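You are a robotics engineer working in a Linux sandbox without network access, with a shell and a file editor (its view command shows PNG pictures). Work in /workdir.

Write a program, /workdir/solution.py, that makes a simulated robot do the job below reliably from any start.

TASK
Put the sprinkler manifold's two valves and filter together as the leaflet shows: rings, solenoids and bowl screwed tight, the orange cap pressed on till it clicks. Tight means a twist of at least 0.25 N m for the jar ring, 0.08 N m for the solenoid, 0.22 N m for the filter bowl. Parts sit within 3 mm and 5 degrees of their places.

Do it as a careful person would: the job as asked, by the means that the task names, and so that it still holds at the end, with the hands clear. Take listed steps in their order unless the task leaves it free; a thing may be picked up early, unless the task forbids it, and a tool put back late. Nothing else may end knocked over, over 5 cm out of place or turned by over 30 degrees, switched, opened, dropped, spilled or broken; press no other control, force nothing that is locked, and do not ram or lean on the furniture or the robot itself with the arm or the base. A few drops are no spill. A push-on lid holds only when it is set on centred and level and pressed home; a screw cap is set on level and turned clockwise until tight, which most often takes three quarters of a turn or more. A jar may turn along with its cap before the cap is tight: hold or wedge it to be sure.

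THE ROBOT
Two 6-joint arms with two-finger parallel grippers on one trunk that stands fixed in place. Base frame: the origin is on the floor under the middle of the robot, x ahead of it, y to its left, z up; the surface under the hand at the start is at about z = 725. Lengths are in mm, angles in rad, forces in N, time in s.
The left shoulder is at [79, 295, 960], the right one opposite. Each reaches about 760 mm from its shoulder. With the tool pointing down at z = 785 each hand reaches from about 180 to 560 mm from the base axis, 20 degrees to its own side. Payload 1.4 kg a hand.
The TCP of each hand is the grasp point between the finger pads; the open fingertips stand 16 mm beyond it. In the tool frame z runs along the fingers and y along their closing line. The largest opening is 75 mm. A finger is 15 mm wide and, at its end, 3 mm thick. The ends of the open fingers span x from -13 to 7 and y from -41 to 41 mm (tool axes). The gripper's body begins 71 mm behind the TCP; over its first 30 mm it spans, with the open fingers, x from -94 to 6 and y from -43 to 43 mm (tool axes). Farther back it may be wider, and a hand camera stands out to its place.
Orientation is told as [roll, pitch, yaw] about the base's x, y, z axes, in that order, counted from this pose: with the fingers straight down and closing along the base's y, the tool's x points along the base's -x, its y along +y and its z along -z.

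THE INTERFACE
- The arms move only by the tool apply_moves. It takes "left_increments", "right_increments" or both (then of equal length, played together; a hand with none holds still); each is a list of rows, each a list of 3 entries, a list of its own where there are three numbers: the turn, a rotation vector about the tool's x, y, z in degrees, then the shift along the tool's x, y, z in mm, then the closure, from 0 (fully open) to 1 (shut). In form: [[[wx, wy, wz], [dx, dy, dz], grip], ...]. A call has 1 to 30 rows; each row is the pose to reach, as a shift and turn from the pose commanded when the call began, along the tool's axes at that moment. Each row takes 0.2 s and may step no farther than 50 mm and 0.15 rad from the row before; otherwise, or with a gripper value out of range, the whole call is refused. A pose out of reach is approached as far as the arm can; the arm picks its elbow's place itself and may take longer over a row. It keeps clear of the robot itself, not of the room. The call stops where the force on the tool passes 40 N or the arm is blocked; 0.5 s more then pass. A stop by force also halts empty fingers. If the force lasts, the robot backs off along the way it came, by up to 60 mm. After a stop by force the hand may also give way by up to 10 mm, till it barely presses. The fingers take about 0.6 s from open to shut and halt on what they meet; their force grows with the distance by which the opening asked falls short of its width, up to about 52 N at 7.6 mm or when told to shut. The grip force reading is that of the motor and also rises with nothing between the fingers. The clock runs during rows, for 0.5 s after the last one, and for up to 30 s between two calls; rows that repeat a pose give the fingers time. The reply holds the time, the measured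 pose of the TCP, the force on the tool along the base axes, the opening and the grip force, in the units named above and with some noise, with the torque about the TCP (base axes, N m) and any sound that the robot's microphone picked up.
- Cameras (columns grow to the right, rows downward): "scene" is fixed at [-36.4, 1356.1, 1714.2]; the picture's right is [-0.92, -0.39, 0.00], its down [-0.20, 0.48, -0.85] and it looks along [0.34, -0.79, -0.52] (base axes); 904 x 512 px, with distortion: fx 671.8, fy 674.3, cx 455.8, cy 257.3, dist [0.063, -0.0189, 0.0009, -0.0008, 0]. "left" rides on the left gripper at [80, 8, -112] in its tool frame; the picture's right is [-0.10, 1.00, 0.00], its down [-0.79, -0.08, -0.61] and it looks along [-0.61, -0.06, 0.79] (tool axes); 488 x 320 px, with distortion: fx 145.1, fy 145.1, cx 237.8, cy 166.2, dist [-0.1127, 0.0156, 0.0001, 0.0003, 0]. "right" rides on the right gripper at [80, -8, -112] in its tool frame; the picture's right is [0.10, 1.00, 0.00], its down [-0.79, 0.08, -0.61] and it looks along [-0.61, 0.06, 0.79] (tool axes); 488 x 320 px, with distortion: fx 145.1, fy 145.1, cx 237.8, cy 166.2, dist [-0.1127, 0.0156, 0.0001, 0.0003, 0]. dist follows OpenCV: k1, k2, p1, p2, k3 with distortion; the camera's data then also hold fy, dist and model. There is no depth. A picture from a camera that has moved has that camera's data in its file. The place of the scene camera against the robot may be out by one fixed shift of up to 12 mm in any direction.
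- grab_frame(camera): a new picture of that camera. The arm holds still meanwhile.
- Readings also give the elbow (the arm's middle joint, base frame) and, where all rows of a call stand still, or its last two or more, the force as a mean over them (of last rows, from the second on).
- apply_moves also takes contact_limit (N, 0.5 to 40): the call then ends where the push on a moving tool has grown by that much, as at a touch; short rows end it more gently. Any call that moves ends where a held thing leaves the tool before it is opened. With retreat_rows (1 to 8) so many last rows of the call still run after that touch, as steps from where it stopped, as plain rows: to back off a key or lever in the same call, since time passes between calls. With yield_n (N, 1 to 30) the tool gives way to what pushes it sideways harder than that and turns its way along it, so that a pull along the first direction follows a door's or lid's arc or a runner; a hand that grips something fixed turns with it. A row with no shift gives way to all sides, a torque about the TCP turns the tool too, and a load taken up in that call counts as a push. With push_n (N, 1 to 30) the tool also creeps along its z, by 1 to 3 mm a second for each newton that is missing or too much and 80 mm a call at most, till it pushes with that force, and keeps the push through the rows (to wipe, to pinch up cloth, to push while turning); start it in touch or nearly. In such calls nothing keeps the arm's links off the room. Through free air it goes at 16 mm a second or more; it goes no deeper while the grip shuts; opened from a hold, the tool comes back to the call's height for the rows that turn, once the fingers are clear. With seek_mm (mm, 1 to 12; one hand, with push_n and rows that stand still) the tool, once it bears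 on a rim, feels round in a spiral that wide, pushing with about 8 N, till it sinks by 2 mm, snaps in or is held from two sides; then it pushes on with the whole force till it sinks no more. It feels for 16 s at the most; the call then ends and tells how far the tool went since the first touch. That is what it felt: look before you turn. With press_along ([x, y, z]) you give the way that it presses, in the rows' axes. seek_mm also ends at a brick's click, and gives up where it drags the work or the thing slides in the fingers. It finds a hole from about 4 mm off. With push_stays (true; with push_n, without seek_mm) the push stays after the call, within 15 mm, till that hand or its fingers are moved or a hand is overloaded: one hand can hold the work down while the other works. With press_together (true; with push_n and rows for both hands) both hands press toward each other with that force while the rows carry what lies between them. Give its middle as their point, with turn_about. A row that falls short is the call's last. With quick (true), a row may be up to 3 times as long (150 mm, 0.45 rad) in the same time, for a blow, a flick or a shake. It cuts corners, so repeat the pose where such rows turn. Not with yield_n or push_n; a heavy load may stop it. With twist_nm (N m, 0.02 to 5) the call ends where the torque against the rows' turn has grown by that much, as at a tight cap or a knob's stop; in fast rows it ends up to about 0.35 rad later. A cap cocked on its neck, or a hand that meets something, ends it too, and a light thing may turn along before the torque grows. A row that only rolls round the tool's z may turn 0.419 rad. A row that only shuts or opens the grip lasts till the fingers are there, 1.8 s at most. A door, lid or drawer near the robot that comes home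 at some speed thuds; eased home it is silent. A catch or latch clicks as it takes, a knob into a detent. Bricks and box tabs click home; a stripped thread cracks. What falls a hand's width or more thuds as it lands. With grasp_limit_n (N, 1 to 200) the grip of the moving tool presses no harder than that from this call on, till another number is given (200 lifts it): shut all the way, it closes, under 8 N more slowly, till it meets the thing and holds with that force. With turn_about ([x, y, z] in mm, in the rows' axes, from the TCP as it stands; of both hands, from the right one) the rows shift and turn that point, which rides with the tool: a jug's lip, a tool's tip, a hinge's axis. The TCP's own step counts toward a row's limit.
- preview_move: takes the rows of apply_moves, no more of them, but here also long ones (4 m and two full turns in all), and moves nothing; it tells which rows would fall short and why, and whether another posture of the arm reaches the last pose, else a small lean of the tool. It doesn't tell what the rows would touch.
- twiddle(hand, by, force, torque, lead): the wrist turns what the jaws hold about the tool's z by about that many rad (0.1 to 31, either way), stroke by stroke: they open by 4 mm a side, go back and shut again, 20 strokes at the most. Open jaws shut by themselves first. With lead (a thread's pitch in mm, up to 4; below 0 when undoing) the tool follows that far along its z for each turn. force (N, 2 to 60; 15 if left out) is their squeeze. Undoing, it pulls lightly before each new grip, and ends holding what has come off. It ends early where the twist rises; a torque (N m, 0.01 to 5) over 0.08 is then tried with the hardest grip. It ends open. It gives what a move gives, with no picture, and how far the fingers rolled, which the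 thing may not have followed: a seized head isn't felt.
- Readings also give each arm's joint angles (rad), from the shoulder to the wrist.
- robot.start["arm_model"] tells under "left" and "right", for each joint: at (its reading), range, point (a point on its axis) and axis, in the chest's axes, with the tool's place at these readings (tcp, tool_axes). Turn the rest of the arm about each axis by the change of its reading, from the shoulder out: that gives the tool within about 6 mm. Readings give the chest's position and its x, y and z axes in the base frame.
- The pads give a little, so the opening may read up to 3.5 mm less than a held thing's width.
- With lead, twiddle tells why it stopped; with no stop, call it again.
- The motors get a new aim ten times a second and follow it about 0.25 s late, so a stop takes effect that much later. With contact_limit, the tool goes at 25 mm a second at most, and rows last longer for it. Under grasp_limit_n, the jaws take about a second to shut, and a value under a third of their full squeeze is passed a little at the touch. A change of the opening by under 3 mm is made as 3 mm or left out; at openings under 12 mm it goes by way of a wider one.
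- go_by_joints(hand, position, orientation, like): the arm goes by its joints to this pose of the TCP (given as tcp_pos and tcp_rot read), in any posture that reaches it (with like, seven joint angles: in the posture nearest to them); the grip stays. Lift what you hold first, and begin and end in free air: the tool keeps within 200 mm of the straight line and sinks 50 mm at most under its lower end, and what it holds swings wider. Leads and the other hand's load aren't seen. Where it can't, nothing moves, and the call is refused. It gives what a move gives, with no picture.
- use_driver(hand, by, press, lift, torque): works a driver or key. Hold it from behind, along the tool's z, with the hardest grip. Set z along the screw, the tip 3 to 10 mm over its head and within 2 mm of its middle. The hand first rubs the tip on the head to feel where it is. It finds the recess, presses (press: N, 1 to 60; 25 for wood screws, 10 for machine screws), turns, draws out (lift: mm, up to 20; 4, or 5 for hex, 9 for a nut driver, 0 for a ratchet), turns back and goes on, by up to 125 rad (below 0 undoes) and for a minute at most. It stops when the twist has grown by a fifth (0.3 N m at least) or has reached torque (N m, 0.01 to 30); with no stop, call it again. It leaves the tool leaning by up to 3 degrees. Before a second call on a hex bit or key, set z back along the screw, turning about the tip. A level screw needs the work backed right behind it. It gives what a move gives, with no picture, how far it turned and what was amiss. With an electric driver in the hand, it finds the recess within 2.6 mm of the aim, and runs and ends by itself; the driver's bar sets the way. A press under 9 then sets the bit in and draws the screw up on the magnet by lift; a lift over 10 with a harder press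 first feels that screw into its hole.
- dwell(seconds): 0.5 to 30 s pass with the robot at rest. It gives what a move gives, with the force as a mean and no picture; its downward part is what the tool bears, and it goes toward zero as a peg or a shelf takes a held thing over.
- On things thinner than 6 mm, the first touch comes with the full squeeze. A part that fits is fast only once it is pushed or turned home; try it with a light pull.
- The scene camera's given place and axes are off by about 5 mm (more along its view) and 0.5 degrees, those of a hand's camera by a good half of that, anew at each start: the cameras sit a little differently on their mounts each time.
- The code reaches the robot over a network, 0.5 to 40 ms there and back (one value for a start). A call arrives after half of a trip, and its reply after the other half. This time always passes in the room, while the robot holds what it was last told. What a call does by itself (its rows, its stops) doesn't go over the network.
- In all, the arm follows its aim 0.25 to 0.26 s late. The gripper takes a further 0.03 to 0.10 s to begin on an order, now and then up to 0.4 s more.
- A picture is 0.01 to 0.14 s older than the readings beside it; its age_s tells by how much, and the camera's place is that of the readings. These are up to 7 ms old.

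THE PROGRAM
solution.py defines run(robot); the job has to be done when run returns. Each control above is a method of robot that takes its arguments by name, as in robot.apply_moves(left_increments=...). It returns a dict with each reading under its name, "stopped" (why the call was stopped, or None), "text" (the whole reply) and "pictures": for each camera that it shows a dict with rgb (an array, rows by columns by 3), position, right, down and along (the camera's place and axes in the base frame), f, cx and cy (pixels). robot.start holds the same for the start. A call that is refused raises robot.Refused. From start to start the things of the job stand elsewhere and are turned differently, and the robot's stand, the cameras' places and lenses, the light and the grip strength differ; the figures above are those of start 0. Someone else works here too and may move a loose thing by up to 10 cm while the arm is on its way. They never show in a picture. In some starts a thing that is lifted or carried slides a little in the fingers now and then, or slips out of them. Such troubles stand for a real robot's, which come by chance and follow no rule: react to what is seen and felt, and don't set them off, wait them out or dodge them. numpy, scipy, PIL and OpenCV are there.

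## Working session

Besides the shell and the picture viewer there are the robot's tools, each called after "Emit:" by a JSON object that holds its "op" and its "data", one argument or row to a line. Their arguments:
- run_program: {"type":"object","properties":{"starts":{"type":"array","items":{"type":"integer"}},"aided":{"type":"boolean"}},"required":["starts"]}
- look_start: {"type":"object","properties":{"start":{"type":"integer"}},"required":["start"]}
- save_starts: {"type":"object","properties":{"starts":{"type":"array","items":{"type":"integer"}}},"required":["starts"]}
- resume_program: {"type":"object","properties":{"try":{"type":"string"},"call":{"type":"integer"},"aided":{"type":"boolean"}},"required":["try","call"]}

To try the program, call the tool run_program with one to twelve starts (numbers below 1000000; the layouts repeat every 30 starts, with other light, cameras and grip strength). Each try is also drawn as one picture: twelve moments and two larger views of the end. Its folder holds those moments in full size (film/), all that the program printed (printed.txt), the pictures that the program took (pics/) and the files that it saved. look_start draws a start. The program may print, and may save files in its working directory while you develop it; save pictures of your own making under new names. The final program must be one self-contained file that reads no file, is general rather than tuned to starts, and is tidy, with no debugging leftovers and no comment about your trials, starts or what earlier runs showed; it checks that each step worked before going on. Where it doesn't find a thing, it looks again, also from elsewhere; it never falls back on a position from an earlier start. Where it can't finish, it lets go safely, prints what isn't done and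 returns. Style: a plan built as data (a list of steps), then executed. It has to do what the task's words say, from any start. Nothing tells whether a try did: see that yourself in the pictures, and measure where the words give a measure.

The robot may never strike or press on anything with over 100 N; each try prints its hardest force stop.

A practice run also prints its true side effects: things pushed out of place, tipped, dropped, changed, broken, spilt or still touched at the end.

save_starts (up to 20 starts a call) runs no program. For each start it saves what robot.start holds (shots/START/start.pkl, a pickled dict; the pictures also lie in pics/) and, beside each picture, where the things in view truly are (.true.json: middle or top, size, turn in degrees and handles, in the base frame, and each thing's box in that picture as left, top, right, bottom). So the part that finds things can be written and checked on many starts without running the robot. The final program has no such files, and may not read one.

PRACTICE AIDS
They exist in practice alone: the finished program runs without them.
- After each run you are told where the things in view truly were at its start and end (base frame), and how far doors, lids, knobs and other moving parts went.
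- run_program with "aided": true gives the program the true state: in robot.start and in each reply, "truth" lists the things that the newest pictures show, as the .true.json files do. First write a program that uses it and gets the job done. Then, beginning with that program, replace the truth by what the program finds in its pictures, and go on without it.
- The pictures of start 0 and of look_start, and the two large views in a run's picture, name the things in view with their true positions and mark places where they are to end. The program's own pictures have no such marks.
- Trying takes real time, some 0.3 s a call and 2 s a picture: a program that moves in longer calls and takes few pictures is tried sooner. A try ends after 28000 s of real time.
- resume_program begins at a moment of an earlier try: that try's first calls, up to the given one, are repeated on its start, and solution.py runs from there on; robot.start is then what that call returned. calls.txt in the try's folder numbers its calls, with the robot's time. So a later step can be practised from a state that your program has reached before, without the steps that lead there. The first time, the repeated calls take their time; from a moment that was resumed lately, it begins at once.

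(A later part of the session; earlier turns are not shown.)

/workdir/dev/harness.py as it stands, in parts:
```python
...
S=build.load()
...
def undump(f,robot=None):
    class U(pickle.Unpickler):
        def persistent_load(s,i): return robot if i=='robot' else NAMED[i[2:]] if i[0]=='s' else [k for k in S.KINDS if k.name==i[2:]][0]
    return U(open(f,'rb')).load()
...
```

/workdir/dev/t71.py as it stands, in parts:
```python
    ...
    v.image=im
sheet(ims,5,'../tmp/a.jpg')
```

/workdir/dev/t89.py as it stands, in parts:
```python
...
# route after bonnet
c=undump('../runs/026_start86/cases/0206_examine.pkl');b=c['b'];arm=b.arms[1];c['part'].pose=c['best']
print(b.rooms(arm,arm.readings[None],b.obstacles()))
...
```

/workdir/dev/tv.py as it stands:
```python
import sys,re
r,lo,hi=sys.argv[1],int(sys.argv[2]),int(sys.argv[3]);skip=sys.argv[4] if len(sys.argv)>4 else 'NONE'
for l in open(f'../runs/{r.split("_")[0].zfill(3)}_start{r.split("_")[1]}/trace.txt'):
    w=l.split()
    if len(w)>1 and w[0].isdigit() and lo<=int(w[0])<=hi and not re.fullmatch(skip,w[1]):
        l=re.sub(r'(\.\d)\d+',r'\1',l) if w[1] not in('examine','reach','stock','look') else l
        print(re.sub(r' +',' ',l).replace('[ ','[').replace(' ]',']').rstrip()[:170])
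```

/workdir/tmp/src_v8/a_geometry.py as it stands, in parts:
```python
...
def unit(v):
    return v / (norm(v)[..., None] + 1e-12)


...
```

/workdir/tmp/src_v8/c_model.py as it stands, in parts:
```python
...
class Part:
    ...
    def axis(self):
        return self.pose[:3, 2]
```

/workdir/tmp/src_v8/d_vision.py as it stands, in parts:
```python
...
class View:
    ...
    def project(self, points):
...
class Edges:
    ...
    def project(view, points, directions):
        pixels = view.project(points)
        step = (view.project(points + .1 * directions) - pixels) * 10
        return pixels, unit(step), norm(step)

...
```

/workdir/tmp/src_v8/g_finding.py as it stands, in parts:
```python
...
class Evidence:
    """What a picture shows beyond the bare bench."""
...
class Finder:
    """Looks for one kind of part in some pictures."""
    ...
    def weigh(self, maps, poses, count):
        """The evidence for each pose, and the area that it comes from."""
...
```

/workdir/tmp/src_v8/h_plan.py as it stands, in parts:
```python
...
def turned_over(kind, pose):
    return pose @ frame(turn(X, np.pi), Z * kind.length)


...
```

View /workdir/tmp/a.jpg

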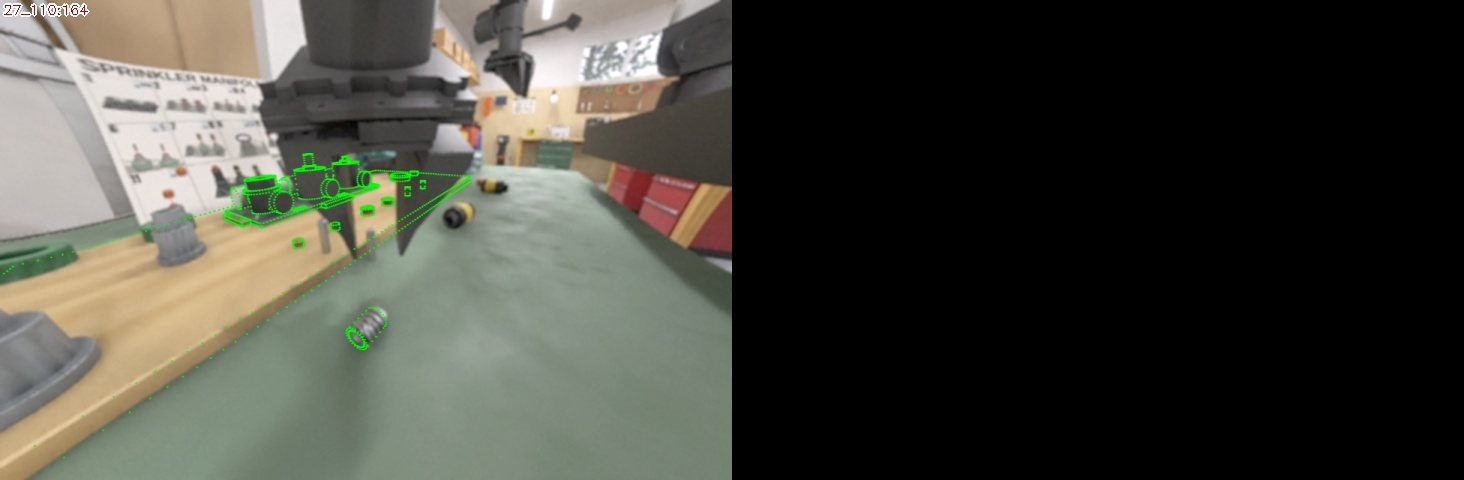

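```bash
cd /workdir/dev; for s in 116 99 118 109 112 114 119 93 97 100 104; do echo "== $s"; python tv.py 27_$s 0 3000 'xxx' | awk '/BEGIN 13/{f=1} /BEGIN 14/{f=0} f' | grep -E "plan|entry|enter|sink|rocked|circled|examine|TROUBLE" | head -12 | cut -c1-130; done; grep -n "SCREEN\b" -B1 -A6 ../src/c_model.py | head -40; grep -n "filter" ../src/c_model.py
```

```text
== 116
870 examine filter screen (-32,-289,35.2) t0 q0.49 sh0.43 e1.00
870 plan filter screen [('right', 40, 26.6, [0.0, 0.0, 1.0, 581.6, -70.1, 779.1])]
892 entry [-1.9 -0.8 57.2 4.8 1.4] lag [0.5 1.3 -1.1]
893 enter [-0.2 1.1 45.5 0.1 -0.5] lag [1.2 0.8 -0.3]
894 sink [0.6 -0.5 44.4 0.0 -0.4] lag [1.1 1.5 -4.4]
897 rocked [0.0 -0.0 37.8 0.1 -0.2] lag [1.6 0.8 1.3]
903 examine filter screen (42,86,79.0) t1 q0.35 sh0.46 e1.10
== 99
1185 examine filter screen (-18,-312,35.2) t0 q0.50 sh0.32 e1.00
1185 plan filter screen [('right', 60, 29.4, [-0.0, -0.0, 1.0, 573.4, 129.3, 779.2])]
1203 entry [-2.3 -1.7 54.5 4.0 2.4] lag [0.9 1.7 -0.2]
1204 enter [0.7 1.6 45.0 -0.1 -0.5] lag [0.8 0.3 -0.1]
1205 sink [0.3 1.6 42.4 -0.3 -0.7] lag [0.4 -0.5 -3.0]
1211 examine filter screen (42,86,77.0) t1 q0.25 sh0.44 e1.10
== 118
964 examine filter screen (38,-308,34.9) t0 q0.39 sh0.32 e1.00
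964 plan filter screen [('right', 45, 26.6, [0.0, 0.0, 1.0, 573.1, 25.2, 779.1])]
986 entry [-2.6 -1.6 55.0 4.2 2.5] lag [2.7 0.8 -1.3]
987 enter [0.6 1.2 48.0 0.0 -0.1] lag [1.3 -0.4 -4.5]
988 circled [0.8 0.5 47.4 -0.0 -0.3] lag [1.4 -0.3 -3.3]
989 sink [0.7 0.2 45.9 -0.0 -0.1] lag [1.5 -0.0 -7.3]
992 rocked [2.0 0.7 44.6 -0.2 0.1] lag [0.2 -0.9 -3.6]
993 sink [2.1 1.1 42.6 -0.5 -0.1] lag [0.3 -1.0 -4.1]
999 examine filter screen (41,86,77.0) t0 q0.30 sh0.45 e1.10
== 109
1006 examine filter screen (-46,-303,35.2) t0 q0.47 sh0.35 e1.00
1006 plan filter screen [('right', 50, 26.6, [0.0, -0.0, 1.0, 624.7, -65.9, 779.1])]
1025 entry [-2.7 -0.8 54.8 4.7 1.9] lag [0.7 0.4 -1.4]
1026 enter [0.8 0.4 44.2 -0. 0.] lag [-0.5 -0. -0.8]
1027 sink [1.2 0.2 42.4 0.1 0.0] lag [-0.3 0.5 -3.9]
1033 examine filter screen (42,86,77.0) t3 q0.30 sh0.51 e1.10
== 112
1000 examine filter screen (57,-322,35.5) t1 q0.50 sh0.35 e0.85
1000 plan filter screen [('right', 55, 29.4, [0.0, 0.0, 1.0, 577.2, 150.4, 779.0])]
1018 entry [-2.6 -1.3 54.4 4.5 2.7] lag [0.5 -0.1 -0.9]
1019 enter [0.2 0.0 45.8 0.6 -0.1] lag [0.3 -0.0 -1.4]
1020 sink [0.2 0.2 43.4 0.4 -0.0] lag [0.0 0.3 -4.1]
1026 examine filter screen (42,86,79.5) t1 q0.37 sh0.41 e1.10
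== 114
971 examine filter screen (-57,-266,34.7) t0 q0.43 sh0.38 e1.00
971 plan filter screen [('left', 60, 29.4, [0.0, 0.0, 1.0, 617.7, 141.8, 779.1])]
994 entry [-2.6 1.6 54.5 4.8 -1.8] lag [1.6 -0.1 -1.5]
995 enter [3.6 -0.2 47.9 -0.8 -0.1] lag [-1.1 0.3 -4.3]
996 circled [0.2 0.0 47.4 -0.7 -0.1] lag [0.6 0.5 -3.8]
997 sink [2.6 -0.4 46.4 -1.2 0.0] lag [-1.5 0.9 -8.2]
1000 rocked [2.9 -2.0 48.1 -1.4 0.8] lag [-2.9 2.3 -7.8]
1001 sink [3.1 -2.0 47.4 -1.6 0.8] lag [-3.1 2.3 -9.1]
1004 rocked [0.9 -0.3 43.2 -1.2 0.9] lag [-2.2 1.5 -5.0]
1010 examine filter screen (39,86,80.2) t1 q0.33 sh0.46 e1.10
== 119
983 examine filter screen (-63,-291,35.0) t0 q0.33 sh0.33 e1.00
983 plan filter screen [('right', 55, 29.4, [0.0, -0.0, 1.0, 568.0, 102.2, 779.2])]
1006 entry [-2.2 -1.8 55.5 4.6 2.5] lag [2.6 -2.4 -1.1]
1007 enter [0.5 1.6 45.6 0.2 -0.5] lag [2.3 -4.2 -1.4]
1008 sink [0.9 1.2 43.5 0.0 -0.7] lag [1.7 -4.4 -4.4]
1009 sink [0.6 1.4 42.7 -0.0 -0.8] lag [1.6 -5.3 -3.6]
1015 examine filter screen (41,86,77.4) t3 q0.30 sh0.51 e1.10
== 93
1042 examine filter screen (23,-270,35.2) t0 q0.43 sh0.35 e1.00
1042 plan filter screen [('right', 50, 26.6, [0.0, 0.0, 1.0, 580.6, 46.4, 779.1])]
1062 entry [-3.6 -2.7 52.4 4.4 2.6] lag [3.8 -0.3 0.3]
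1063 enter [1.3 0.6 49.1 -0.1 -0.3] lag [1.7 -2.0 -4.3]
1064 circled [1.2 0.1 48.2 -0.5 -0.4] lag [1.1 -1.7 -3.6]
1072 entry [-4.0 -2.4 53.1 4.5 2.3] lag [4.7 -0.4 -0.1]
1073 enter [1.3 1.4 46.6 -0.1 -0.2] lag [2.1 -2.6 -2.1]
1074 sink [1.3 1.4 44.8 -0.5 -0.5] lag [1.6 -3.3 -5.8]
1077 rocked [2.0 -1.4 41.5 -0.7 0.0] lag [0.3 -1.5 -3.1]
1083 examine filter screen (41,86,76.8) t1 q0.31 sh0.46 e1.10
== 97
948 examine filter screen (-48,-287,34.9) t0 q0.50 sh0.41 e1.00
948 plan filter screen [('left', 55, 29.4, [0.0, -0.0, 1.0, 580.4, 146.2, 779.1])]
970 entry [-2.7 0.9 54.4 4.8 -1.8] lag [0.4 1.3 -1.4]
971 enter [2.9 -0.1 46.5 -0.3 -0.4] lag [-2.2 1.5 -3.0]
972 sink [3.4 0.1 45.8 -1.1 -0.0] lag [-3.4 1.2 -7.5]
975 rocked [1.6 -2.4 42.1 -1.1 0.5] lag [-2.8 3.2 -4.2]
981 examine filter screen (41,85,79.8) t3 q0.36 sh0.44 e1.10
== 100
957 examine filter screen (129,-303,35.0) t0 q0.55 sh0.35 e1.00
957 plan filter screen [('right', 50, 26.6, [-0.0, -0.0, 1.0, 573.8, 82.1, 779.2])]
976 entry [-2.7 -1.4 55.2 4.7 2.5] lag [1.5 -1.1 -3.0]
977 enter [-0.0 0.8 45.5 0.4 -0.1] lag [1.4 -1.8 -3.0]
978 sink [-0.1 0.6 42.4 0.2 -0.2] lag [1.7 -1.5 -5.4]
984 examine filter screen (42,86,77.2) t1 q0.33 sh0.50 e1.10
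== 104
1166 examine filter screen (-42,-272,35.2) t0 q0.30 sh0.32 e1.00
1166 plan filter screen [('right', 60, 29.4, [0.0, 0.0, 1.0, 613.5, 26.2, 779.1])]
1188 entry [-3.1 -1.2 54.4 4.5 2.8] lag [1.1 0.2 -0.9]
1189 enter [0.2 1.0 46.5 -0.0 -0.1] lag [0.2 0.0 -2.6]
1190 sink [1.7 0.2 45.4 -0.3 -0.2] lag [-0.9 0.0 -6.6]
1193 rocked [3.5 1.7 47.3 -1.4 -0.3] lag [-2.8 -1.4 -6.6]
1194 sink [3.5 1.8 46.7 -1.3 -0.4] lag [-3.2 -1.5 -7.8]
1197 rocked [2.0 1. 44.0 -1.4 -0.4] lag [-3.0 -2.0 -5.0]
1198 sink [2.1 0.9 44.0 -1.4 -0.4] lag [-3.3 -1.7 -5.1]
1206 entry [-6.7 -2.4 53.5 4.9 2.8] lag [5.4 2.1 5.0]
1207 enter [-2.1 0.2 48.1 0.2 -0.] lag [3.9 1.3 2.1]
1208 circled [-0.8 0.6 47.5 0.2 -0.0] lag [3.8 0.8 1.9]
104-    (20.5, 0, BLUE), (25.1, 0), (25.1, 3.8), (20.5, 3.8), (20.5, 0)]), (), 15, True, True)
105:SCREEN = Kind("filter screen", 1, Lathe([
106-    (9.9, 0, YELLOW), (12.65, 0), (12.65, 7), (12.3, 7, MESH), (12.3, 63, YELLOW), (12.65, 63),
107-    (12.65, 70), (9.9, 70, BLACK), (9.9, 0)], 32, 8), ((12.65, 0, 70),), 30, True, outline=.1)
108-BOWL = Kind("filter bowl", 1, Lathe([
109-    (0, 70, HOLE), (16, 70), (16, 15), (21, 15), (21, 0, BLACK), (24.1, 0), (24.1, 17.8), (18.9, 17.8),
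110-    (18.9, 78), (15, 80), (7.5, 80), (7.5, 91), (0, 91)], 40, 8), ((18.9, 17.8, 78),), 40)
111-CAP = Kind("orange cap", 1, Lathe([
--
113-    ((11.8, 0, 15),), 35)
114:KINDS = [RING, DIAPHRAGM, CAP, GASKET, BONNET, BOWL, SOLENOID, SCREEN, SPRING, PLUNGER]     # the plainest first
115-
116-
117-@dataclass(eq=False)
118-class Part:
119-    kind: Kind
120-    pose: np.ndarray
13:PORTS = {"middle valve": (40, 0), "right valve": (40, -86), "filter": (40, 86)}
36:MOUTHS = {name: (FILTER_HEAD if name == "filter" else VALVE, shift(*place)) for name, place in PORTS.items()}
105:SCREEN = Kind("filter screen", 1, Lathe([
108:BOWL = Kind("filter bowl", 1, Lathe([
```

```bash
cd /workdir/dev; for r in 26_76 26_65 26_61 26_72 26_66 26_73 26_75 26_77 26_78 24_30 24_37 24_38 24_40 24_53 24_55; do python tv.py $r 0 3000 'xxx' | awk '/BEGIN 13/{f=1} /BEGIN 14/{f=0} f' > ../tmp/x.txt; if grep -q -E "rocked|circled" ../tmp/x.txt; then echo "== $r"; grep -E "plan|entry|enter|sink|rocked|circled|examine|TROUBLE|held err" ../tmp/x.txt | tail -n +2 | head -16 | cut -c1-130; else echo "== $r fine" $(grep examine ../tmp/x.txt | tail -1) $(grep -E "sink|enter" ../tmp/x.txt | tail -1); fi; done; sed -n 14,40p ../src/c_model.py
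```

```text
== 26_76
908 plan filter screen [('right', -45, 65.4, [0.0, -0.0, 1.0, 564.9, -18.3, 779.1])]
919 held err [-0.4 0.1 0.3] tilt 1 178
924 held err [-0.6 0.4 0.3] tilt 4 175
928 entry [-2.4 1.7 57.0 4.4 -2.6] lag [0.0 0.7 -2.3]
929 enter [3.7 -1.0 48.8 -0.8 0.3] lag [-2.1 0.9 -4.2]
930 circled [1.5 -0.7 49.3 -1.4 0.4] lag [-0.8 1.6 -4.9]
933 held err [-0.5 -0.0 0.3] tilt 5 175
937 entry [-3.3 1.6 55.4 4.4 -2.3] lag [1.5 -0.1 -1.1]
938 enter [4.7 -1.3 48.9 -1.2 0.4] lag [-1.9 0.5 -3.9]
939 circled [2.8 -1.7 49.0 -1.4 0.8] lag [-1.4 1.6 -4.3]
942 held err [-1.2 0.9 0.0] tilt 1 178
946 entry [-0.5 -0.4 54.1 -0.0 0.2] lag [0.8 -0.1 0.4]
947 enter [1.2 -0.7 48.9 -0.5 0.3] lag [0.2 -0.2 -2.9]
948 circled [2.7 -1.2 48.2 -1.1 0.6] lag [-1.2 0.3 -2.2]
951 held err [-1.3 1.3 -0.1] tilt 4 175
953 entry [-2.0 2.1 56.1 4.2 -2.0] lag [0.2 0.1 -1.9]
== 26_65
973 plan filter screen [('right', 65, 49.0, [0.0, 0.0, 1.0, 636.5, 138.3, 779.1])]
984 held err [-1.9 1.6 -0.3] tilt 0 1
988 held err [-1.4 0.8 0.0] tilt 3 4
992 entry [-4.4 -2.5 52.6 3.2 2.6] lag [1.7 0.5 2.3]
993 enter [2.7 2.6 51.0 -0.8 -0.6] lag [-2.2 -1.8 -4.3]
994 circled [-0.9 -1.4 48.9 -0.3 -0.2] lag [-0.2 0.3 -2.0]
998 held err [-0.7 1.4 0.4] tilt 3 3
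1002 entry [-2.4 -2.5 53.5 2.9 2.5] lag [0.2 0.6 0.4]
1003 enter [4.0 1.1 50.7 -1.0 -0.7] lag [-3.0 -0.3 -5.2]
1004 circled [-0.0 -0.8 47.6 -0.3 -0.3] lag [-0.9 0.7 -2.1]
1005 sink [0.2 1.2 45.3 -0.5 -0.4] lag [-0.9 -1.1 -5.2]
1006 sink [0.9 0.5 45.4 -0.5 -0.5] lag [-1.8 -1.2 -5.3]
1008 held err [-0.9 1.8 1.0] tilt 1 0
1009 rocked [1.3 -0.2 43.9 -1.2 -0.4] lag [-2.2 -0.9 -3.1]
1010 sink [1.5 -0.3 43.9 -1.2 -0.3] lag [-2.2 -0.7 -3.8]
1012 held err [-1.3 0.7 0.5] tilt 1 1
== 26_61 fine 1052 examine filter screen (41,86,77.6) t1 q0.15 sh0.40 e1.10 TRUE t0 err(0.2,-0.0,-0.4) 1046 sink [1.3 1.0 43.1 -0.7 -0.1] lag [-3.3 -1.2 -3.8]
== 26_72
882 plan filter screen [('right', 60, 29.4, [0.0, -0.0, 1.0, 576.3, 85.7, 779.1])]
893 held err [-0.1 -0.3 -0.1] tilt 0 1
898 held err [0.2 -0.5 0.3] tilt 5 5
902 entry [-2.7 -1.7 55.3 4.2 2.4] lag [1.7 1.0 -0.2]
903 enter [0.7 2.2 46.9 -0.1 -0.7] lag [1.0 -1.2 -1.8]
904 sink [1.1 1.3 45.9 -0.4 -0.9] lag [0.3 -1.1 -6.0]
906 held err [-0.9 0.1 0.9] tilt 1 1
907 rocked [3.8 0.7 47.1 -1.5 -0.7] lag [-2.1 -1.5 -5.3]
908 sink [3.7 0.6 46.7 -1.5 -0.7] lag [-2.2 -1.3 -6.6]
910 held err [-1.5 0.1 1.7] tilt 1 2
911 rocked [2.5 1.1 44.8 -1.5 -1.1] lag [-2.2 -2.1 -4.1]
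912 sink [2.5 0.9 44.8 -1.5 -1.1] lag [-2.5 -1.8 -4.7]
916 held err [0.2 0.2 0.9] tilt 4 4
920 entry [-3.5 -1.8 54. 4.7 2.5] lag [1.8 0.3 0.0]
921 enter [0.9 1.3 46.6 -0.0 -0.4] lag [0.4 -1.1 -1.5]
922 sink [0.5 1.1 43.9 -0.2 -0.5] lag [0.3 -1.5 -4.4]
== 26_66 fine 1129 examine filter screen (42,86,76.8) t1 q0.22 sh0.47 e1.10 TRUE t1 err(-4.4,-0.2,-0.2) 1123 sink [-0.6 0.2 41.6 0.3 -0.1] lag [0.8 0.7 -2.5]
== 26_73
1016 plan filter screen [('right', 60, 29.4, [0.0, 0.0, 1.0, 637.3, 38.0, 779.1])]
1029 held err [1.7 -0.3 0.1] tilt 0 1
1033 held err [1.6 -0.3 0.5] tilt 5 5
1037 entry [-2.5 -1.6 54.8 4.4 2.4] lag [0.8 -0.1 -1.2]
1038 enter [1.0 1.0 47.1 0.1 -0.0] lag [-0.5 -0.8 -3.0]
1039 sink [1.7 0.6 45.3 -0.3 -0.3] lag [-1.3 -1.3 -6.6]
1041 held err [0.5 0.1 0.9] tilt 0 2
1042 rocked [4.2 1.3 47.9 -1.3 -0.5] lag [-4.0 -2.1 -7.1]
1043 sink [4.0 1.3 47.2 -1.2 -0.5] lag [-4.0 -2.3 -8.5]
1045 held err [1.3 0.2 1.9] tilt 2 4
1046 rocked [2.7 0.9 45.6 -1.7 -0.6] lag [-3.6 -2.5 -5.9]
1047 sink [2.6 0.7 45.3 -1.6 -0.6] lag [-4.0 -2.5 -6.6]
1051 held err [8.7 3.5 -2.5] tilt 6 7
1055 entry [-6.5 -1.7 54.3 5.1 2.6] lag [4.8 -2.8 4.]
1056 enter [-3.9 1.2 45.0 0.9 -0.0] lag [4.9 -3.9 4.5]
1057 sink [-3.7 0.9 43.2 0.9 -0.0] lag [6.1 -4.9 0.1]
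== 26_75
969 plan filter screen [('right', 50, 26.6, [0.0, 0.0, 1.0, 568.6, 33.9, 779.1])]
981 held err [-0.0 -0.8 0.4] tilt 1 1
986 held err [0.1 -1.3 0.2] tilt 5 4
990 entry [-3.0 -1.6 54.5 4.4 2.3] lag [1.2 0.3 -0.1]
991 enter [1.3 1.4 47.5 -0.2 -0.4] lag [-0.1 -1.2 -2.5]
992 sink [2.2 0.8 46.0 -0.6 -0.7] lag [-1.7 -1.0 -6.4]
994 held err [0.0 -0.6 0.4] tilt 1 1
995 rocked [4.0 0.2 46.5 -1.6 -0.4] lag [-4.1 -1.3 -5.6]
996 sink [3.7 0.6 46.3 -1.6 -0.4] lag [-4.0 -1.4 -6.7]
998 held err [-0.7 -0.9 -2.5] tilt 1 3
999 rocked [1.7 0.8 42.4 -1.5 -0.5] lag [-3.4 -2.1 -3.7]
1005 examine filter screen (41,86,77.5) t0 q0.25 sh0.44 e1.10 TRUE t1 err(-0.9,-0.8,-1.5)
== 26_77 fine 902 examine filter screen (41,85,77.3) t3 q0.37 sh0.55 e1.10 TRUE t1 err(-0.2,-0.8,-0.7) 896 sink [0.7 -0.8 43.0 0.0 0.3] lag [0.8 1.1 -5.] stops so far: 2, the hardest at 50 N
== 26_78
907 plan filter screen [('right', 60, 29.4, [0.0, 0.0, 1.0, 617.4, 38.4, 779.1])]
920 held err [-0.5 -0.3 0.3] tilt 1 1
925 held err [-0.2 -0.5 0.7] tilt 4 5
929 entry [-2.3 -1.6 54.7 4.5 2.6] lag [1. 0.1 -0.9]
930 enter [0.3 0.8 46.3 0.1 0.0] lag [0.8 -0.9 -2.2]
931 sink [0.0 1.1 45.3 0.2 0.1] lag [1.1 -1.0 -6.4]
933 held err [-1.1 -0.6 0.9] tilt 0 1
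934 rocked [5.6 1.7 47.2 -1.9 -0.3] lag [-3.1 -1.8 -6.5]
935 sink [5.5 1.2 46.3 -1.7 -0.2] lag [-3.2 -1.5 -7.2]
937 held err [-4. -2.8 -1.9] tilt 5 7
938 rocked [2.8 0.9 41.9 -1.1 -0.1] lag [-2.3 -2.2 -4.3]
944 examine filter screen (42,86,77.6) t1 q0.17 sh0.38 e1.10 TRUE t13 err(-5.0,-3.9,-1.4)
1007 examine filter screen (41,87,76.6) t3 q0.41 sh0.41 e1.10 TRUE t2 err(0.0,0.1,-1.4)
== 24_30
909 plan filter screen [('right', 70, 51.8, [0.0, -0.0, 1.0, 633.6, 150.2, 779.2])]
919 held err [-0.2 1.9 -0.4] tilt 0 1
923 held err [0.2 1.7 -0.1] tilt 4 5
927 entry [-2.9 -1.7 55.7 4. 3.3] lag [0.5 -0.0 -0.0]
928 enter [3.1 1.9 50.4 -0.7 -0.5] lag [-2.4 -1.0 -4.7]
929 circled [-0.1 -0.5 48.5 -0.4 -0.3] lag [-0.8 0.0 -2.6]
933 held err [0.6 2.1 0.4] tilt 5 6
937 entry [-1.4 -1.4 56.4 3.7 3.2] lag [0.4 -0.7 0.1]
938 enter [3.7 1.8 50.1 -1.0 -0.6] lag [-1.7 -1.2 -3.9]
939 circled [0.7 -0.4 49.4 -0.8 -0.4] lag [-0.2 -0.4 -3.0]
943 held err [0.0 1.9 1.9] tilt 0 3
947 entry [1.3 0.1 55.6 -0.0 -0.0] lag [-0.5 0.5 -1.1]
948 enter [0.3 0.5 47.8 -0.1 -0.1] lag [0.8 0.5 -2.5]
949 circled [2.7 2.1 48.6 -0.7 -0.6] lag [-1. -0.5 -3.2]
953 held err [-0.8 1.2 1.2] tilt 7 10
957 entry [-2.1 -1.1 56.1 3.8 3.1] lag [0.3 0.0 -0.1]
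== 24_37
1165 plan filter screen [('left', 55, 29.4, [-0.0, -0.0, 1.0, 581.8, 119.7, 779.3])]
1177 held err [-0.4 1.3 1.4] tilt 0 0
1181 held err [0.4 1.0 1.0] tilt 5 5
1184 entry [-2.8 1.3 54.2 4.6 -1.7] lag [0.9 -0.2 0.0]
1185 enter [1.5 1.1 46.1 -0.4 -0.2] lag [-0.5 -0.9 -1.1]
1186 sink [0.9 -0.6 44.3 -0.7 -0.1] lag [-0.4 0.2 -4.7]
1188 held err [-0.3 1.8 1.1] tilt 1 1
1189 rocked [2.8 -2.5 43.7 -0.7 0.7] lag [-2.6 1.9 -4.5]
1190 sink [2.7 -2.5 43.7 -0.7 0.7] lag [-2.6 2.0 -4.1]
1192 held err [-2.8 2.7 1.8] tilt 9 3
1194 rocked [2.4 -2.2 43.8 -1.4 0.5] lag [-3.1 1.9 -5.1]
1195 sink [3.0 -1.4 44.2 -1.4 0.6] lag [-4.0 2.5 -4.6]
1199 held err [1.6 1. 1.3] tilt 7 7
1203 entry [-3.1 1.6 56.3 4.7 -1.8] lag [0.7 -1.1 -1.4]
1204 enter [0.6 -0.3 45.9 0.0 -0.1] lag [-0.2 -0.4 -1.2]
1205 sink [1.5 0.6 42.9 -0.2 -0.0] lag [-0.8 -1.2 -3.7]
== 24_38
1022 plan filter screen [('right', 60, 65.8, [-0.0, 0.0, 1.0, 619.9, 133.9, 779.1])]
1035 held err [-0.9 0.5 -0.1] tilt 1 2
1041 held err [-0.4 0.5 0.8] tilt 1 2
1045 entry [0.8 -0.0 56.3 -0.2 -0.1] lag [0.4 0.2 0.3]
1046 enter [1.8 0.6 46.4 -0.3 -0.2] lag [-0.0 0.0 0.5]
1047 sink [4.0 3.6 45.6 -1.3 -0.9] lag [-2.1 -2.2 -4.0]
1049 held err [-0.1 0.8 0.7] tilt 1 4
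1050 rocked [2.5 -0.1 44.2 -1.1 -0.2] lag [-2.5 -1.1 -3.2]
1051 sink [2.4 0.3 44.3 -1.0 -0.6] lag [-2.3 -1.1 -2.9]
1053 held err [-0.9 0.2 0.0] tilt 1 3
1054 rocked [1.1 0.0 42.4 -1.2 -0.6] lag [-2.4 -1.4 -1.5]
1060 examine filter screen (40,86,76.6) t2 q0.30 sh0.41 e1.10 TRUE t1 err(-1.1,-0.1,-0.4)
== 24_40
901 plan filter screen [('right', 50, 26.6, [0.0, -0.0, 1.0, 584.1, 90.0, 779.1])]
913 held err [0.7 -0.1 0.8] tilt 1 1
919 held err [0.1 0.4 0.6] tilt 4 4
923 entry [-2.6 -2.4 53.1 4.4 2.4] lag [0.4 2.0 1.3]
924 enter [0.3 1.0 46.9 0.3 -0.3] lag [-0.0 0.2 -1.3]
925 sink [0.7 0.7 44.6 0.1 -0.4] lag [-0.5 0.1 -4.2]
926 sink [0.8 1. 44.5 0.1 -0.4] lag [-0.9 -0.5 -4.1]
928 held err [0.0 0.4 0.2] tilt 1 0
929 rocked [1.8 -0.3 43.6 -0.7 -0.0] lag [-1.9 0.0 -3.2]
930 sink [1.8 -0.3 43.3 -0.7 -0.1] lag [-1.9 -0.0 -2.9]
936 examine filter screen (41,87,77.3) t1 q0.22 sh0.47 e1.10 TRUE t1 err(-0.5,-0.4,0.3)
== 24_53 fine 932 examine filter screen (42,86,77.0) t0 q0.24 sh0.39 e1.10 TRUE t1 err(-0.1,-1.0,-0.0) 926 sink [-0.2 -0.0 41.8 -0.0 0.0] lag [2.2 -0.2 -4.3]
== 24_55 fine 974 examine filter screen (41,86,77.3) t1 q0.34 sh0.47 e1.10 TRUE t1 err(-0.6,-0.1,-1.7) 968 sink [0.0 1.1 43.0 0.5 -0.4] lag [0.3 -0.7 -3.1]
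PEGS = [(-92, 128, 4.7, 6.2), (-92, 80, 4.7, 6.2), (-92, -87.8, 4.1, 13.5),
        (-92, -149.8, 4.1, 13.5), (-8, -286.2, 9.1, 9)]
GASKET_STAND = (-8, -212, 8)


def board_bodies():
    (x, y), here = BOARD_HALF, frame()
    bodies = [(Box((-x, x), (-y, y), (-BOARD_THICK, 0), WOOD, (40, 90, 1)), here),
              (Box((-23.8, -13), (-30, 30), (0, 5.8), CLEAT, (4, 14, 2)), here)]
    bodies += [(Box((15.3, 75.3), (123 * s, 133.8 * s), (0, 5.8), CLEAT, (14, 4, 2)), here)
               for s in (1, -1)]
    bodies += [(Lathe([(r, 0, PEG), (r, h), (0, h)], 12, 2), shift(x, y)) for x, y, r, h in PEGS]
    socket = Lathe([(8.3, 0, PEG), (8.3, 8.3), (4.1, 8.3, (50, 35, 20)), (4.1, 0), (0, 0)], 16, 2)
    stand = Lathe([(22.5, 0, PEG), (22.5, 8), (19.8, 8), (19.8, 12, CLEAT), (0, 12)], 24, 1)
    return bodies + [(socket, shift(-92, 22)), (socket, shift(-92, -26)),
                     (stand, shift(*GASKET_STAND[:2]))]


VALVE = Lathe([(24.8, 5, HOUSING), (24.8, 50), (21.4, 50), (21.4, 43), (15.4, 43, HOLE), (15.4, 30),
               (8.8, 30), (8.8, 34.8, (130, 130, 128)), (4.6, 34.8, HOLE), (0, 34.8)])
FILTER_HEAD = Lathe([(20.1, 5, HOUSING), (20.1, 33), (24.4, 33), (24.4, 37), (20.1, 37), (20.1, 50),
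                     (13.1, 50, HOLE), (13.1, 20), (0, 20)])
MOUTHS = {name: (FILTER_HEAD if name == "filter" else VALVE, shift(*place)) for name, place in PORTS.items()}


def manifold_bodies():
    outlet = Lathe([(0, 0, HOUSING), (14, 0), (14, 11), (12.5, 11), (12.5, 75)], 24)
```

```bash
cd /workdir/dev; python tv.py 27_100 0 3000 'look|miss|guide|refit' | awk '/BEGIN 15/{f=1} f' | head -70 | cut -c1-170; python tv.py 27_114 0 3000 'look|miss|guide|refit' | awk '/BEGIN 14/{f=1} f' | head -22 | cut -c1-170
```

```text
1118 BEGIN 15 orange cap filter t 0
1123 examine orange cap (-170,-314,-4.2) t180 q0.71 sh0.56 e1.00
1123 STEP orange cap filter [451.0 179.9 -11.6] 0
1123 plan orange cap [('right', 140, 8.2, [0.0, 1.0, 0.0, 347.0, -71.5, 736.8]), ('right', 65, 4.0, [-0.0, -0.0, 1.0, 570.8, 81.6, 863.2])]
1126 reach orange cap (-172,-313,-4.2) t180 q0.44 sh0.20 e1.00 rival1.0 d1.4
1128 shut 22.6 23.6 36.2
1132 hold [-8. -14. -13. -13. -13. -14. -14.] [0.0 -0.1 -0.0 -0.0]
1140 examine orange cap (-188,-60,-0.2) t90 q0.75 sh0.41 e1.00
1140 STEP orange cap filter [270.3 89.9 -7.8] 0
1140 plan orange cap [('left', 80, 5.2, [-0.0, -0.0, 1.0, 571.4, 82.0, 863.2])]
1144 reach orange cap (-189,-61,-0.2) t90 q0.72 sh0.29 e1.00 rival1.3 d1.1
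1144 TROUBLE orange cap Missed('the orange cap has moved') reach_for<take<bring
1149 examine orange cap (-188,-60,0.1) t90 q0.74 sh0.44 e1.00
1149 STEP orange cap filter [270.4 89.9 -7.4] 0
1149 plan orange cap [('right', 55, 8.2, [-0.0, -0.0, 1.0, 571.3, 81.5, 863.2])]
1152 reach orange cap (-189,-62,0.1) t90 q0.66 sh0.20 e1.00 rival0.9 d1.4
1154 shut 22.8 23.6 35.0
1161 hold [1. -15. -16. -5. -5. -5. -6.] [0.1 -1.0 -0.0 -0.6]
1167 hold [-0. -15. -6. -6. -7. -7. -7.] [0.1 -0.6 -0.1 -0.5]
1171 entry [-1.7 -2.0 135.5 -6. -4.8] lag [2.0 1.4 0.0]
1172 enter [0.5 1.0 129.9 -0.2 -0.6] lag [1.2 -0.9 -3.2]
1173 circled [1.8 1.5 130.0 -0.6 -0.7] lag [-0.1 -1.3 -3.7]
1177 hold [-0. -13. -4. -3. -4. -4. -4. -7. -3. -4.] [0.1 -0.8 -0.1 -0.6]
1178 entry [-1.9 -1.2 134.5 -6.1 -4.9] lag [2.0 0.0 3.6]
1179 enter [0.9 0.9 133.1 -0.3 -0.7] lag [0.8 -1.8 -3.1]
1180 circled [0.3 0.5 131.3 -0.4 -0.5] lag [0.7 -0.9 -2.3]
1184 hold [1. -2. -11. -2. -3. -2. -2. -9. -2. -1.] [0.1 -1.0 -0.0 -0.7]
1188 entry [0.2 -0.4 135.5 0.1 0.0] lag [2.2 0.4 -0.3]
1189 enter [1.0 1.3 129.9 -0.3 -0.2] lag [1.9 -1.0 -3.7]
1190 circled [2.4 1.3 130.2 -1.1 -0.6] lag [0.1 -1.8 -3.9]
1194 hold [0. -3. -12. -3. -3. -3. -4. -7. -3. -3.] [0.1 -0.7 -0.0 -0.6]
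1198 entry [-2.5 -0.1 136.1 -6.1 -5.1] lag [2.4 -0.1 -0.3]
1199 enter [0.9 1.9 130.0 -0.5 -0.6] lag [1.2 -2.1 -3.1]
1200 circled [1.7 -0.0 129.8 -0.7 -0.8] lag [-0.0 -0.9 -3.7]
1204 hold [0. -12. -3. -3. -3. -3. -4. -7. -3. -3.] [0.1 -0.9 -0.0 -0.7]
1208 entry [-1.2 -2.7 135.9 -6.2 -5.1] lag [2.0 0.8 0.2]
1209 enter [1.3 -0.3 130.2 -0.5 -0.5] lag [0.6 0.0 -2.8]
1210 circled [1.6 0.6 130.1 -0.8 -0.7] lag [-0.5 -0.1 -3.3]
1211 put back the orange cap does not go in
1215 hold [-3. -8. -9. -9. -9. -8. -10.] [0.0 -0.5 -0.0 -0.3]
1219 TROUBLE orange cap Blocked('the orange cap does not go in') insert<put_in<bring<bring
1219 BEGIN 14 filter bowl filter t 2112
1224 examine filter bowl (38,86,84.0) t1 q0.27 sh0.42 e1.10
1224 STEP filter bowl filter [0.0 0.7 38.3] 0
1224 BEGIN 15 orange cap filter t 0
1230 examine orange cap (-190,-59,0.1) t90 q0.76 sh0.44 e1.00
1230 STEP orange cap filter [270.9 90.0 -7.5] 0
1230 plan orange cap [('right', 70, 4.0, [-0.0, -0.0, 1.0, 571.2, 81.7, 863.2])]
1233 reach orange cap (-190,-60,0.1) t90 q0.72 sh0.40 e1.00 rival1.4 d0.7
1233 TROUBLE orange cap Missed('the orange cap has moved') reach_for<take<bring
1237 examine orange cap (-190,-59,0.0) t90 q0.75 sh0.42 e1.00
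1237 STEP orange cap filter [270.7 90. -7.5] 0
1237 plan orange cap [('left', 80, 5.2, [-0.0, -0.0, 1.0, 571.5, 81.5, 863.2])]
1241 reach orange cap (-190,-60,0.0) t90 q0.75 sh0.25 e1.00 rival1.3 d0.9
1241 TROUBLE orange cap Missed('the orange cap has moved') reach_for<take<bring
1246 examine orange cap (-190,-59,-0.0) t90 q0.74 sh0.45 e1.00
1246 STEP orange cap filter [270.9 90. -7.6] 0
1246 plan orange cap [('right', 50, 7.6, [-0.0, -0.0, 1.0, 571.6, 81.5, 863.2])]
1249 reach orange cap (-190,-60,-0.0) t90 q0.61 sh0.23 e1.00 rival0.9 d1.0
1249 TROUBLE orange cap Missed('the orange cap has moved') reach_for<take<bring
1279 stock orange cap (-190,-60,-0.1) t90 q0.72 sh0.41 e1.00
1283 examine orange cap (-190,-59,0.2) t90 q0.74 sh0.43 e1.00
1283 STEP orange cap filter [270.7 90.0 -7.4] 0
1283 plan orange cap [('right', 70, 10.0, [-0.0, 0.0, 1.0, 571.0, 81.9, 863.2])]
1286 reach orange cap (-190,-59,0.2) t90 q0.66 sh0.16 e1.00 rival2.2 d0.6
1286 TROUBLE orange cap Missed('the orange cap has moved') reach_for<take<bring
1290 examine orange cap (-190,-59,0.1) t90 q0.74 sh0.42 e1.00
1290 STEP orange cap filter [271.1 90.0 -7.4] 0
1290 plan orange cap [('left', 80, 5.8, [-0.0, 0.0, 1.0, 571.8, 81.4, 863.2])]
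1294 reach orange cap (-190,-60,0.1) t90 q0.74 sh0.26 e1.00 rival1.6 d1.2
1010 BEGIN 14 filter bowl filter t 0
1015 examine filter bowl (181,-260,10.0) t95 q0.36 sh0.46 e0.47
1015 STEP filter bowl filter [374.7 95.2 -35.7] 0
1015 TROUBLE filter bowl Missed('no way to take the filter bowl') dislodge<bring
1020 examine filter bowl (183,-260,8.9) t96 q0.48 sh0.52 e1.00
1020 STEP filter bowl filter [375.1 96.0 -36.8] 0
1020 TROUBLE filter bowl Missed('no way to take the filter bowl') dislodge<bring
1024 examine filter bowl (181,-260,10.1) t95 q0.35 sh0.51 e1.00
1024 STEP filter bowl filter [375.0 94.9 -35.7] 0
1024 TROUBLE filter bowl Missed('no way to take the filter bowl') dislodge<bring
1054 stock orange cap (-80,-171,7.3) t0 q0.76 sh0.46 e1.00
1054 stock filter bowl (181,-260,9.8) t96 q0.35 sh0.53 e0.76
1058 examine filter bowl (181,-260,10.5) t96 q0.39 sh0.53 e0.85
1058 STEP filter bowl filter [374.1 95.8 -35.3] 0
1058 TROUBLE filter bowl Missed('no way to take the filter bowl') dislodge<bring
1062 examine filter bowl (180,-260,10.9) t96 q0.37 sh0.53 e0.85
1062 STEP filter bowl filter [374.8 95.7 -34.9] 0
1062 plan filter bowl [('right', 115, 49.0, [0.7, 0.7, -0.1, 313.9, 83.9, 750.5]), ('left', 60, 39.3, [0.0, 0.0, 1.0, 615.6, 143.0, 785.8])]
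1065 reach filter bowl (182,-260,10.4) t95 q0.30 sh0.56 e0.85 rival0.8 d1.9
1067 shut 36.9 37.8 33.4
1069 route 15 -0.3 [[-17.0 14.]
1072 hold [22. 17. 17. 17. 17. 17. 17.] [1.0 -0.0 0.2 0.8]
```

```bash
cd /workdir/dev; tail -qn1 ../runs/027_start*/trace.txt | tr '\n' ';'; ls -la --time-style=full-iso ../runs/027_start*/film.png | awk '{print $7,$9}' | cut -c1-8,19-; cat > t90.py <<'EOF'
from harness import *
import glob,cv2
tiles=[]
for r in sys.argv[1:]:
    for f in sorted(glob.glob(f'../runs/027_start{r}/cases/*.pkl')):
        if not f.endswith(('examine.pkl','reach.pkl')): continue
        n=int(f.split('/')[-1][:4])
        if n<900: continue
        c=undump(f)
        if c['step']!=15: continue
        p=S.Part(S.CAP,c['best']);b=c['b']
        if abs(p.axis[2])>.5: continue
        fd=S.Finder(b,S.CAP,[S.Evidence(v,b,(c['part'],)) for v in c['views']],(c['part'],))
        poses=np.array([p.pose,S.turned_over(S.CAP,p.pose)]);out=''
        for m in fd.maps:
            sc,ar=fd.weigh([m],poses,192);v=m[0].view
            out+=f" | cos{S.unit(v.eye-p.middle)@p.axis:.2f} q{sc[0]/ar[0]:.2f}/{sc[1]/ar[1]:.2f}"
            px=v.project(p.middle).astype(int);im=cv2.copyMakeBorder(np.clip(v.image,0,255).astype(np.uint8),40,40,40,40,0)[px[1]+14:px[1]+66,px[0]+14:px[0]+66]
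            im=cv2.resize(im,None,fx=2.3,fy=2.3,interpolation=cv2.INTER_CUBIC)
            q=((v.project(p.middle+14*p.axis)-px+26)*2.3).astype(int);cv2.circle(im,tuple(q.tolist()),2,(0,0,255),-1)
            cv2.putText(im,f'{r}:{n}',(0,10),0,.35,(255,255,255));tiles.append(im)
        print(r,f.split('/')[-1][:-4],np.round(p.axis,1),out)
tiles=tiles[:60];tiles+=[tiles[0]*0]*(-len(tiles)%12)
cv2.imwrite('../tmp/a.jpg',np.vstack([np.hstack(tiles[i:i+12]) for i in range(0,len(tiles),12)])[...,::-1])
EOF
python t90.py 93 97 100; sed -n 111,113p ../src/c_model.py
```

```text
1428 wall 5231 robot 4865 cpu 236;1528 wall 5853 robot 5247 cpu 472;1240 wall 5066 robot 4760 cpu 174;187 wall 554 robot 357 cpu 75;1204 wall 4808 robot 4513 cpu 171;1241 wall 5197 robot 4840 cpu 211;1081 wall 4365 robot 4084 cpu 163;1183 wall 4715 robot 4408 cpu 191;1185 wall 4687 robot 4392 cpu 173;1344 wall 5073 robot 4709 cpu 227;1180 wall 4976 robot 4647 cpu 193;1368 wall 5174 robot 4862 cpu 185;00:00:00 ../runs/027_start100/film.png
00:00:00 ../runs/027_start104/film.png
00:00:00 ../runs/027_start109/film.png
00:00:00 ../runs/027_start110/film.png
00:00:00 ../runs/027_start112/film.png
00:00:00 ../runs/027_start114/film.png
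00:00:00 ../runs/027_start116/film.png
00:00:00 ../runs/027_start118/film.png
00:00:00 ../runs/027_start119/film.png
00:00:00 ../runs/027_start93/film.png
00:00:00 ../runs/027_start97/film.png
00:00:00 ../runs/027_start99/film.png
93 1257_examine [ 0.7  0.7 -0. ]  | cos-0.67 q0.81/0.74 | cos-0.52 q0.80/0.76
93 1260_reach [-0.7 -0.7  0. ]  | cos0.26 q0.85/0.76
93 1264_examine [ 0.7  0.7 -0. ]  | cos-0.65 q0.80/0.75 | cos-0.49 q0.78/0.77
93 1268_reach [-0.7 -0.7  0. ]  | cos0.17 q0.82/0.81
93 1301_examine [0.7 0.7 0. ]  | cos-0.65 q0.77/0.76 | cos-0.47 q0.77/0.77
93 1304_reach [-0.7 -0.7 -0. ]  | cos0.11 q0.81/0.74
93 1308_examine [0.7 0.7 0. ]  | cos-0.64 q0.80/0.75 | cos-0.51 q0.79/0.78
93 1312_reach [0.7 0.7 0. ]  | cos-0.24 q0.84/0.82
97 1118_examine [ 0.1 -1.  -0. ]  | cos0.27 q0.80/0.68 | cos0.13 q0.76/0.69
97 1121_reach [ 0.1 -1.  -0. ]  | cos0.72 qnan/nan
97 1137_examine [ 0.1 -1.  -0. ]  | cos0.65 q0.81/0.65 | cos0.18 q0.81/0.73
97 1142_reach [-0.  1.  0.]  | cos0.14 q0.77/0.73
97 1147_examine [ 0.1 -1.  -0. ]  | cos0.63 q0.81/0.63 | cos0.19 q0.82/0.73
97 1151_reach [ 0.1 -1.  -0. ]  | cos-0.37 q0.79/0.76
100 1140_examine [-0. -1. -0.]  | cos0.63 q0.73/0.79 | cos0.15 q0.83/0.76
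100 1144_reach [0. 1. 0.]  | cos0.32 q0.83/0.80
100 1149_examine [ 0. -1.  0.]  | cos0.62 q0.72/0.78 | cos0.12 q0.83/0.75
100 1152_reach [ 0. -1.  0.]  | cos0.08 q0.80/0.80
100 1230_examine [-0.1  1.   0. ]  | cos-0.60 q0.76/0.72 | cos-0.08 q0.83/0.85
100 1233_reach [ 0.1 -1.  -0. ]  | cos0.19 q0.85/0.82
100 1237_examine [ 0. -1. -0.]  | cos0.61 q0.74/0.78 | cos0.11 q0.83/0.74
100 1241_reach [-0.  1.  0.]  | cos0.32 q0.86/0.80
100 1246_examine [ 0. -1. -0.]  | cos0.62 q0.73/0.78 | cos0.13 q0.83/0.74
100 1249_reach [-0.  1.  0.]  | cos-0.15 q0.72/0.67
100 1283_examine [ 0.1 -1.  -0. ]  | cos0.64 q0.73/0.78 | cos0.10 q0.83/0.74
100 1286_reach [-0.  1.  0.]  | cos0.16 q0.77/0.74
100 1290_examine [ 0. -1.  0.]  | cos0.11 q0.83/0.74 | cos0.61 q0.72/0.77
100 1294_reach [-0.  1.  0.]  | cos0.32 q0.85/0.81
100 1299_examine [ 0. -1. -0.]  | cos0.64 q0.73/0.78 | cos0.14 q0.83/0.75
100 1303_reach [0. 1. 0.]  | cos0.25 q0.86/0.83
100 1337_examine [-0.1  1.   0. ]  | cos-0.61 q0.78/0.72 | cos-0.08 q0.84/0.85
100 1340_reach [ 0. -1. -0.]  | cos-0.06 q0.85/0.85
100 1344_examine [ 0. -1. -0.]  | cos0.09 q0.82/0.74 | cos0.62 q0.72/0.77
100 1348_reach [-0.  1.  0.]  | cos-0.05 q0.77/0.76
100 1353_examine [ 0.1 -1.  -0. ]  | cos0.62 q0.72/0.78 | cos0.10 q0.83/0.74
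100 1356_reach [-0.1  1.   0. ]  | cos0.31 q0.77/0.71
100 1390_examine [-0.  1. -0.]  | cos-0.63 q0.79/0.71 | cos-0.12 q0.74/0.83
100 1393_reach [-0.  1.  0.]  | cos-0.33 q0.80/0.79
CAP = Kind("orange cap", 1, Lathe([
    (0, 12, RUST), (8, 12), (8, 0, ORANGE), (11.8, 0), (11.8, 15), (0, 15)], 32),
    ((11.8, 0, 15),), 35)/workdir/dev/t90.py:17: RuntimeWarning: invalid value encountered in scalar divide
  out+=f" | cos{S.unit(v.eye-p.middle)@p.axis:.2f} q{sc[0]/ar[0]:.2f}/{sc[1]/ar[1]:.2f}"
```

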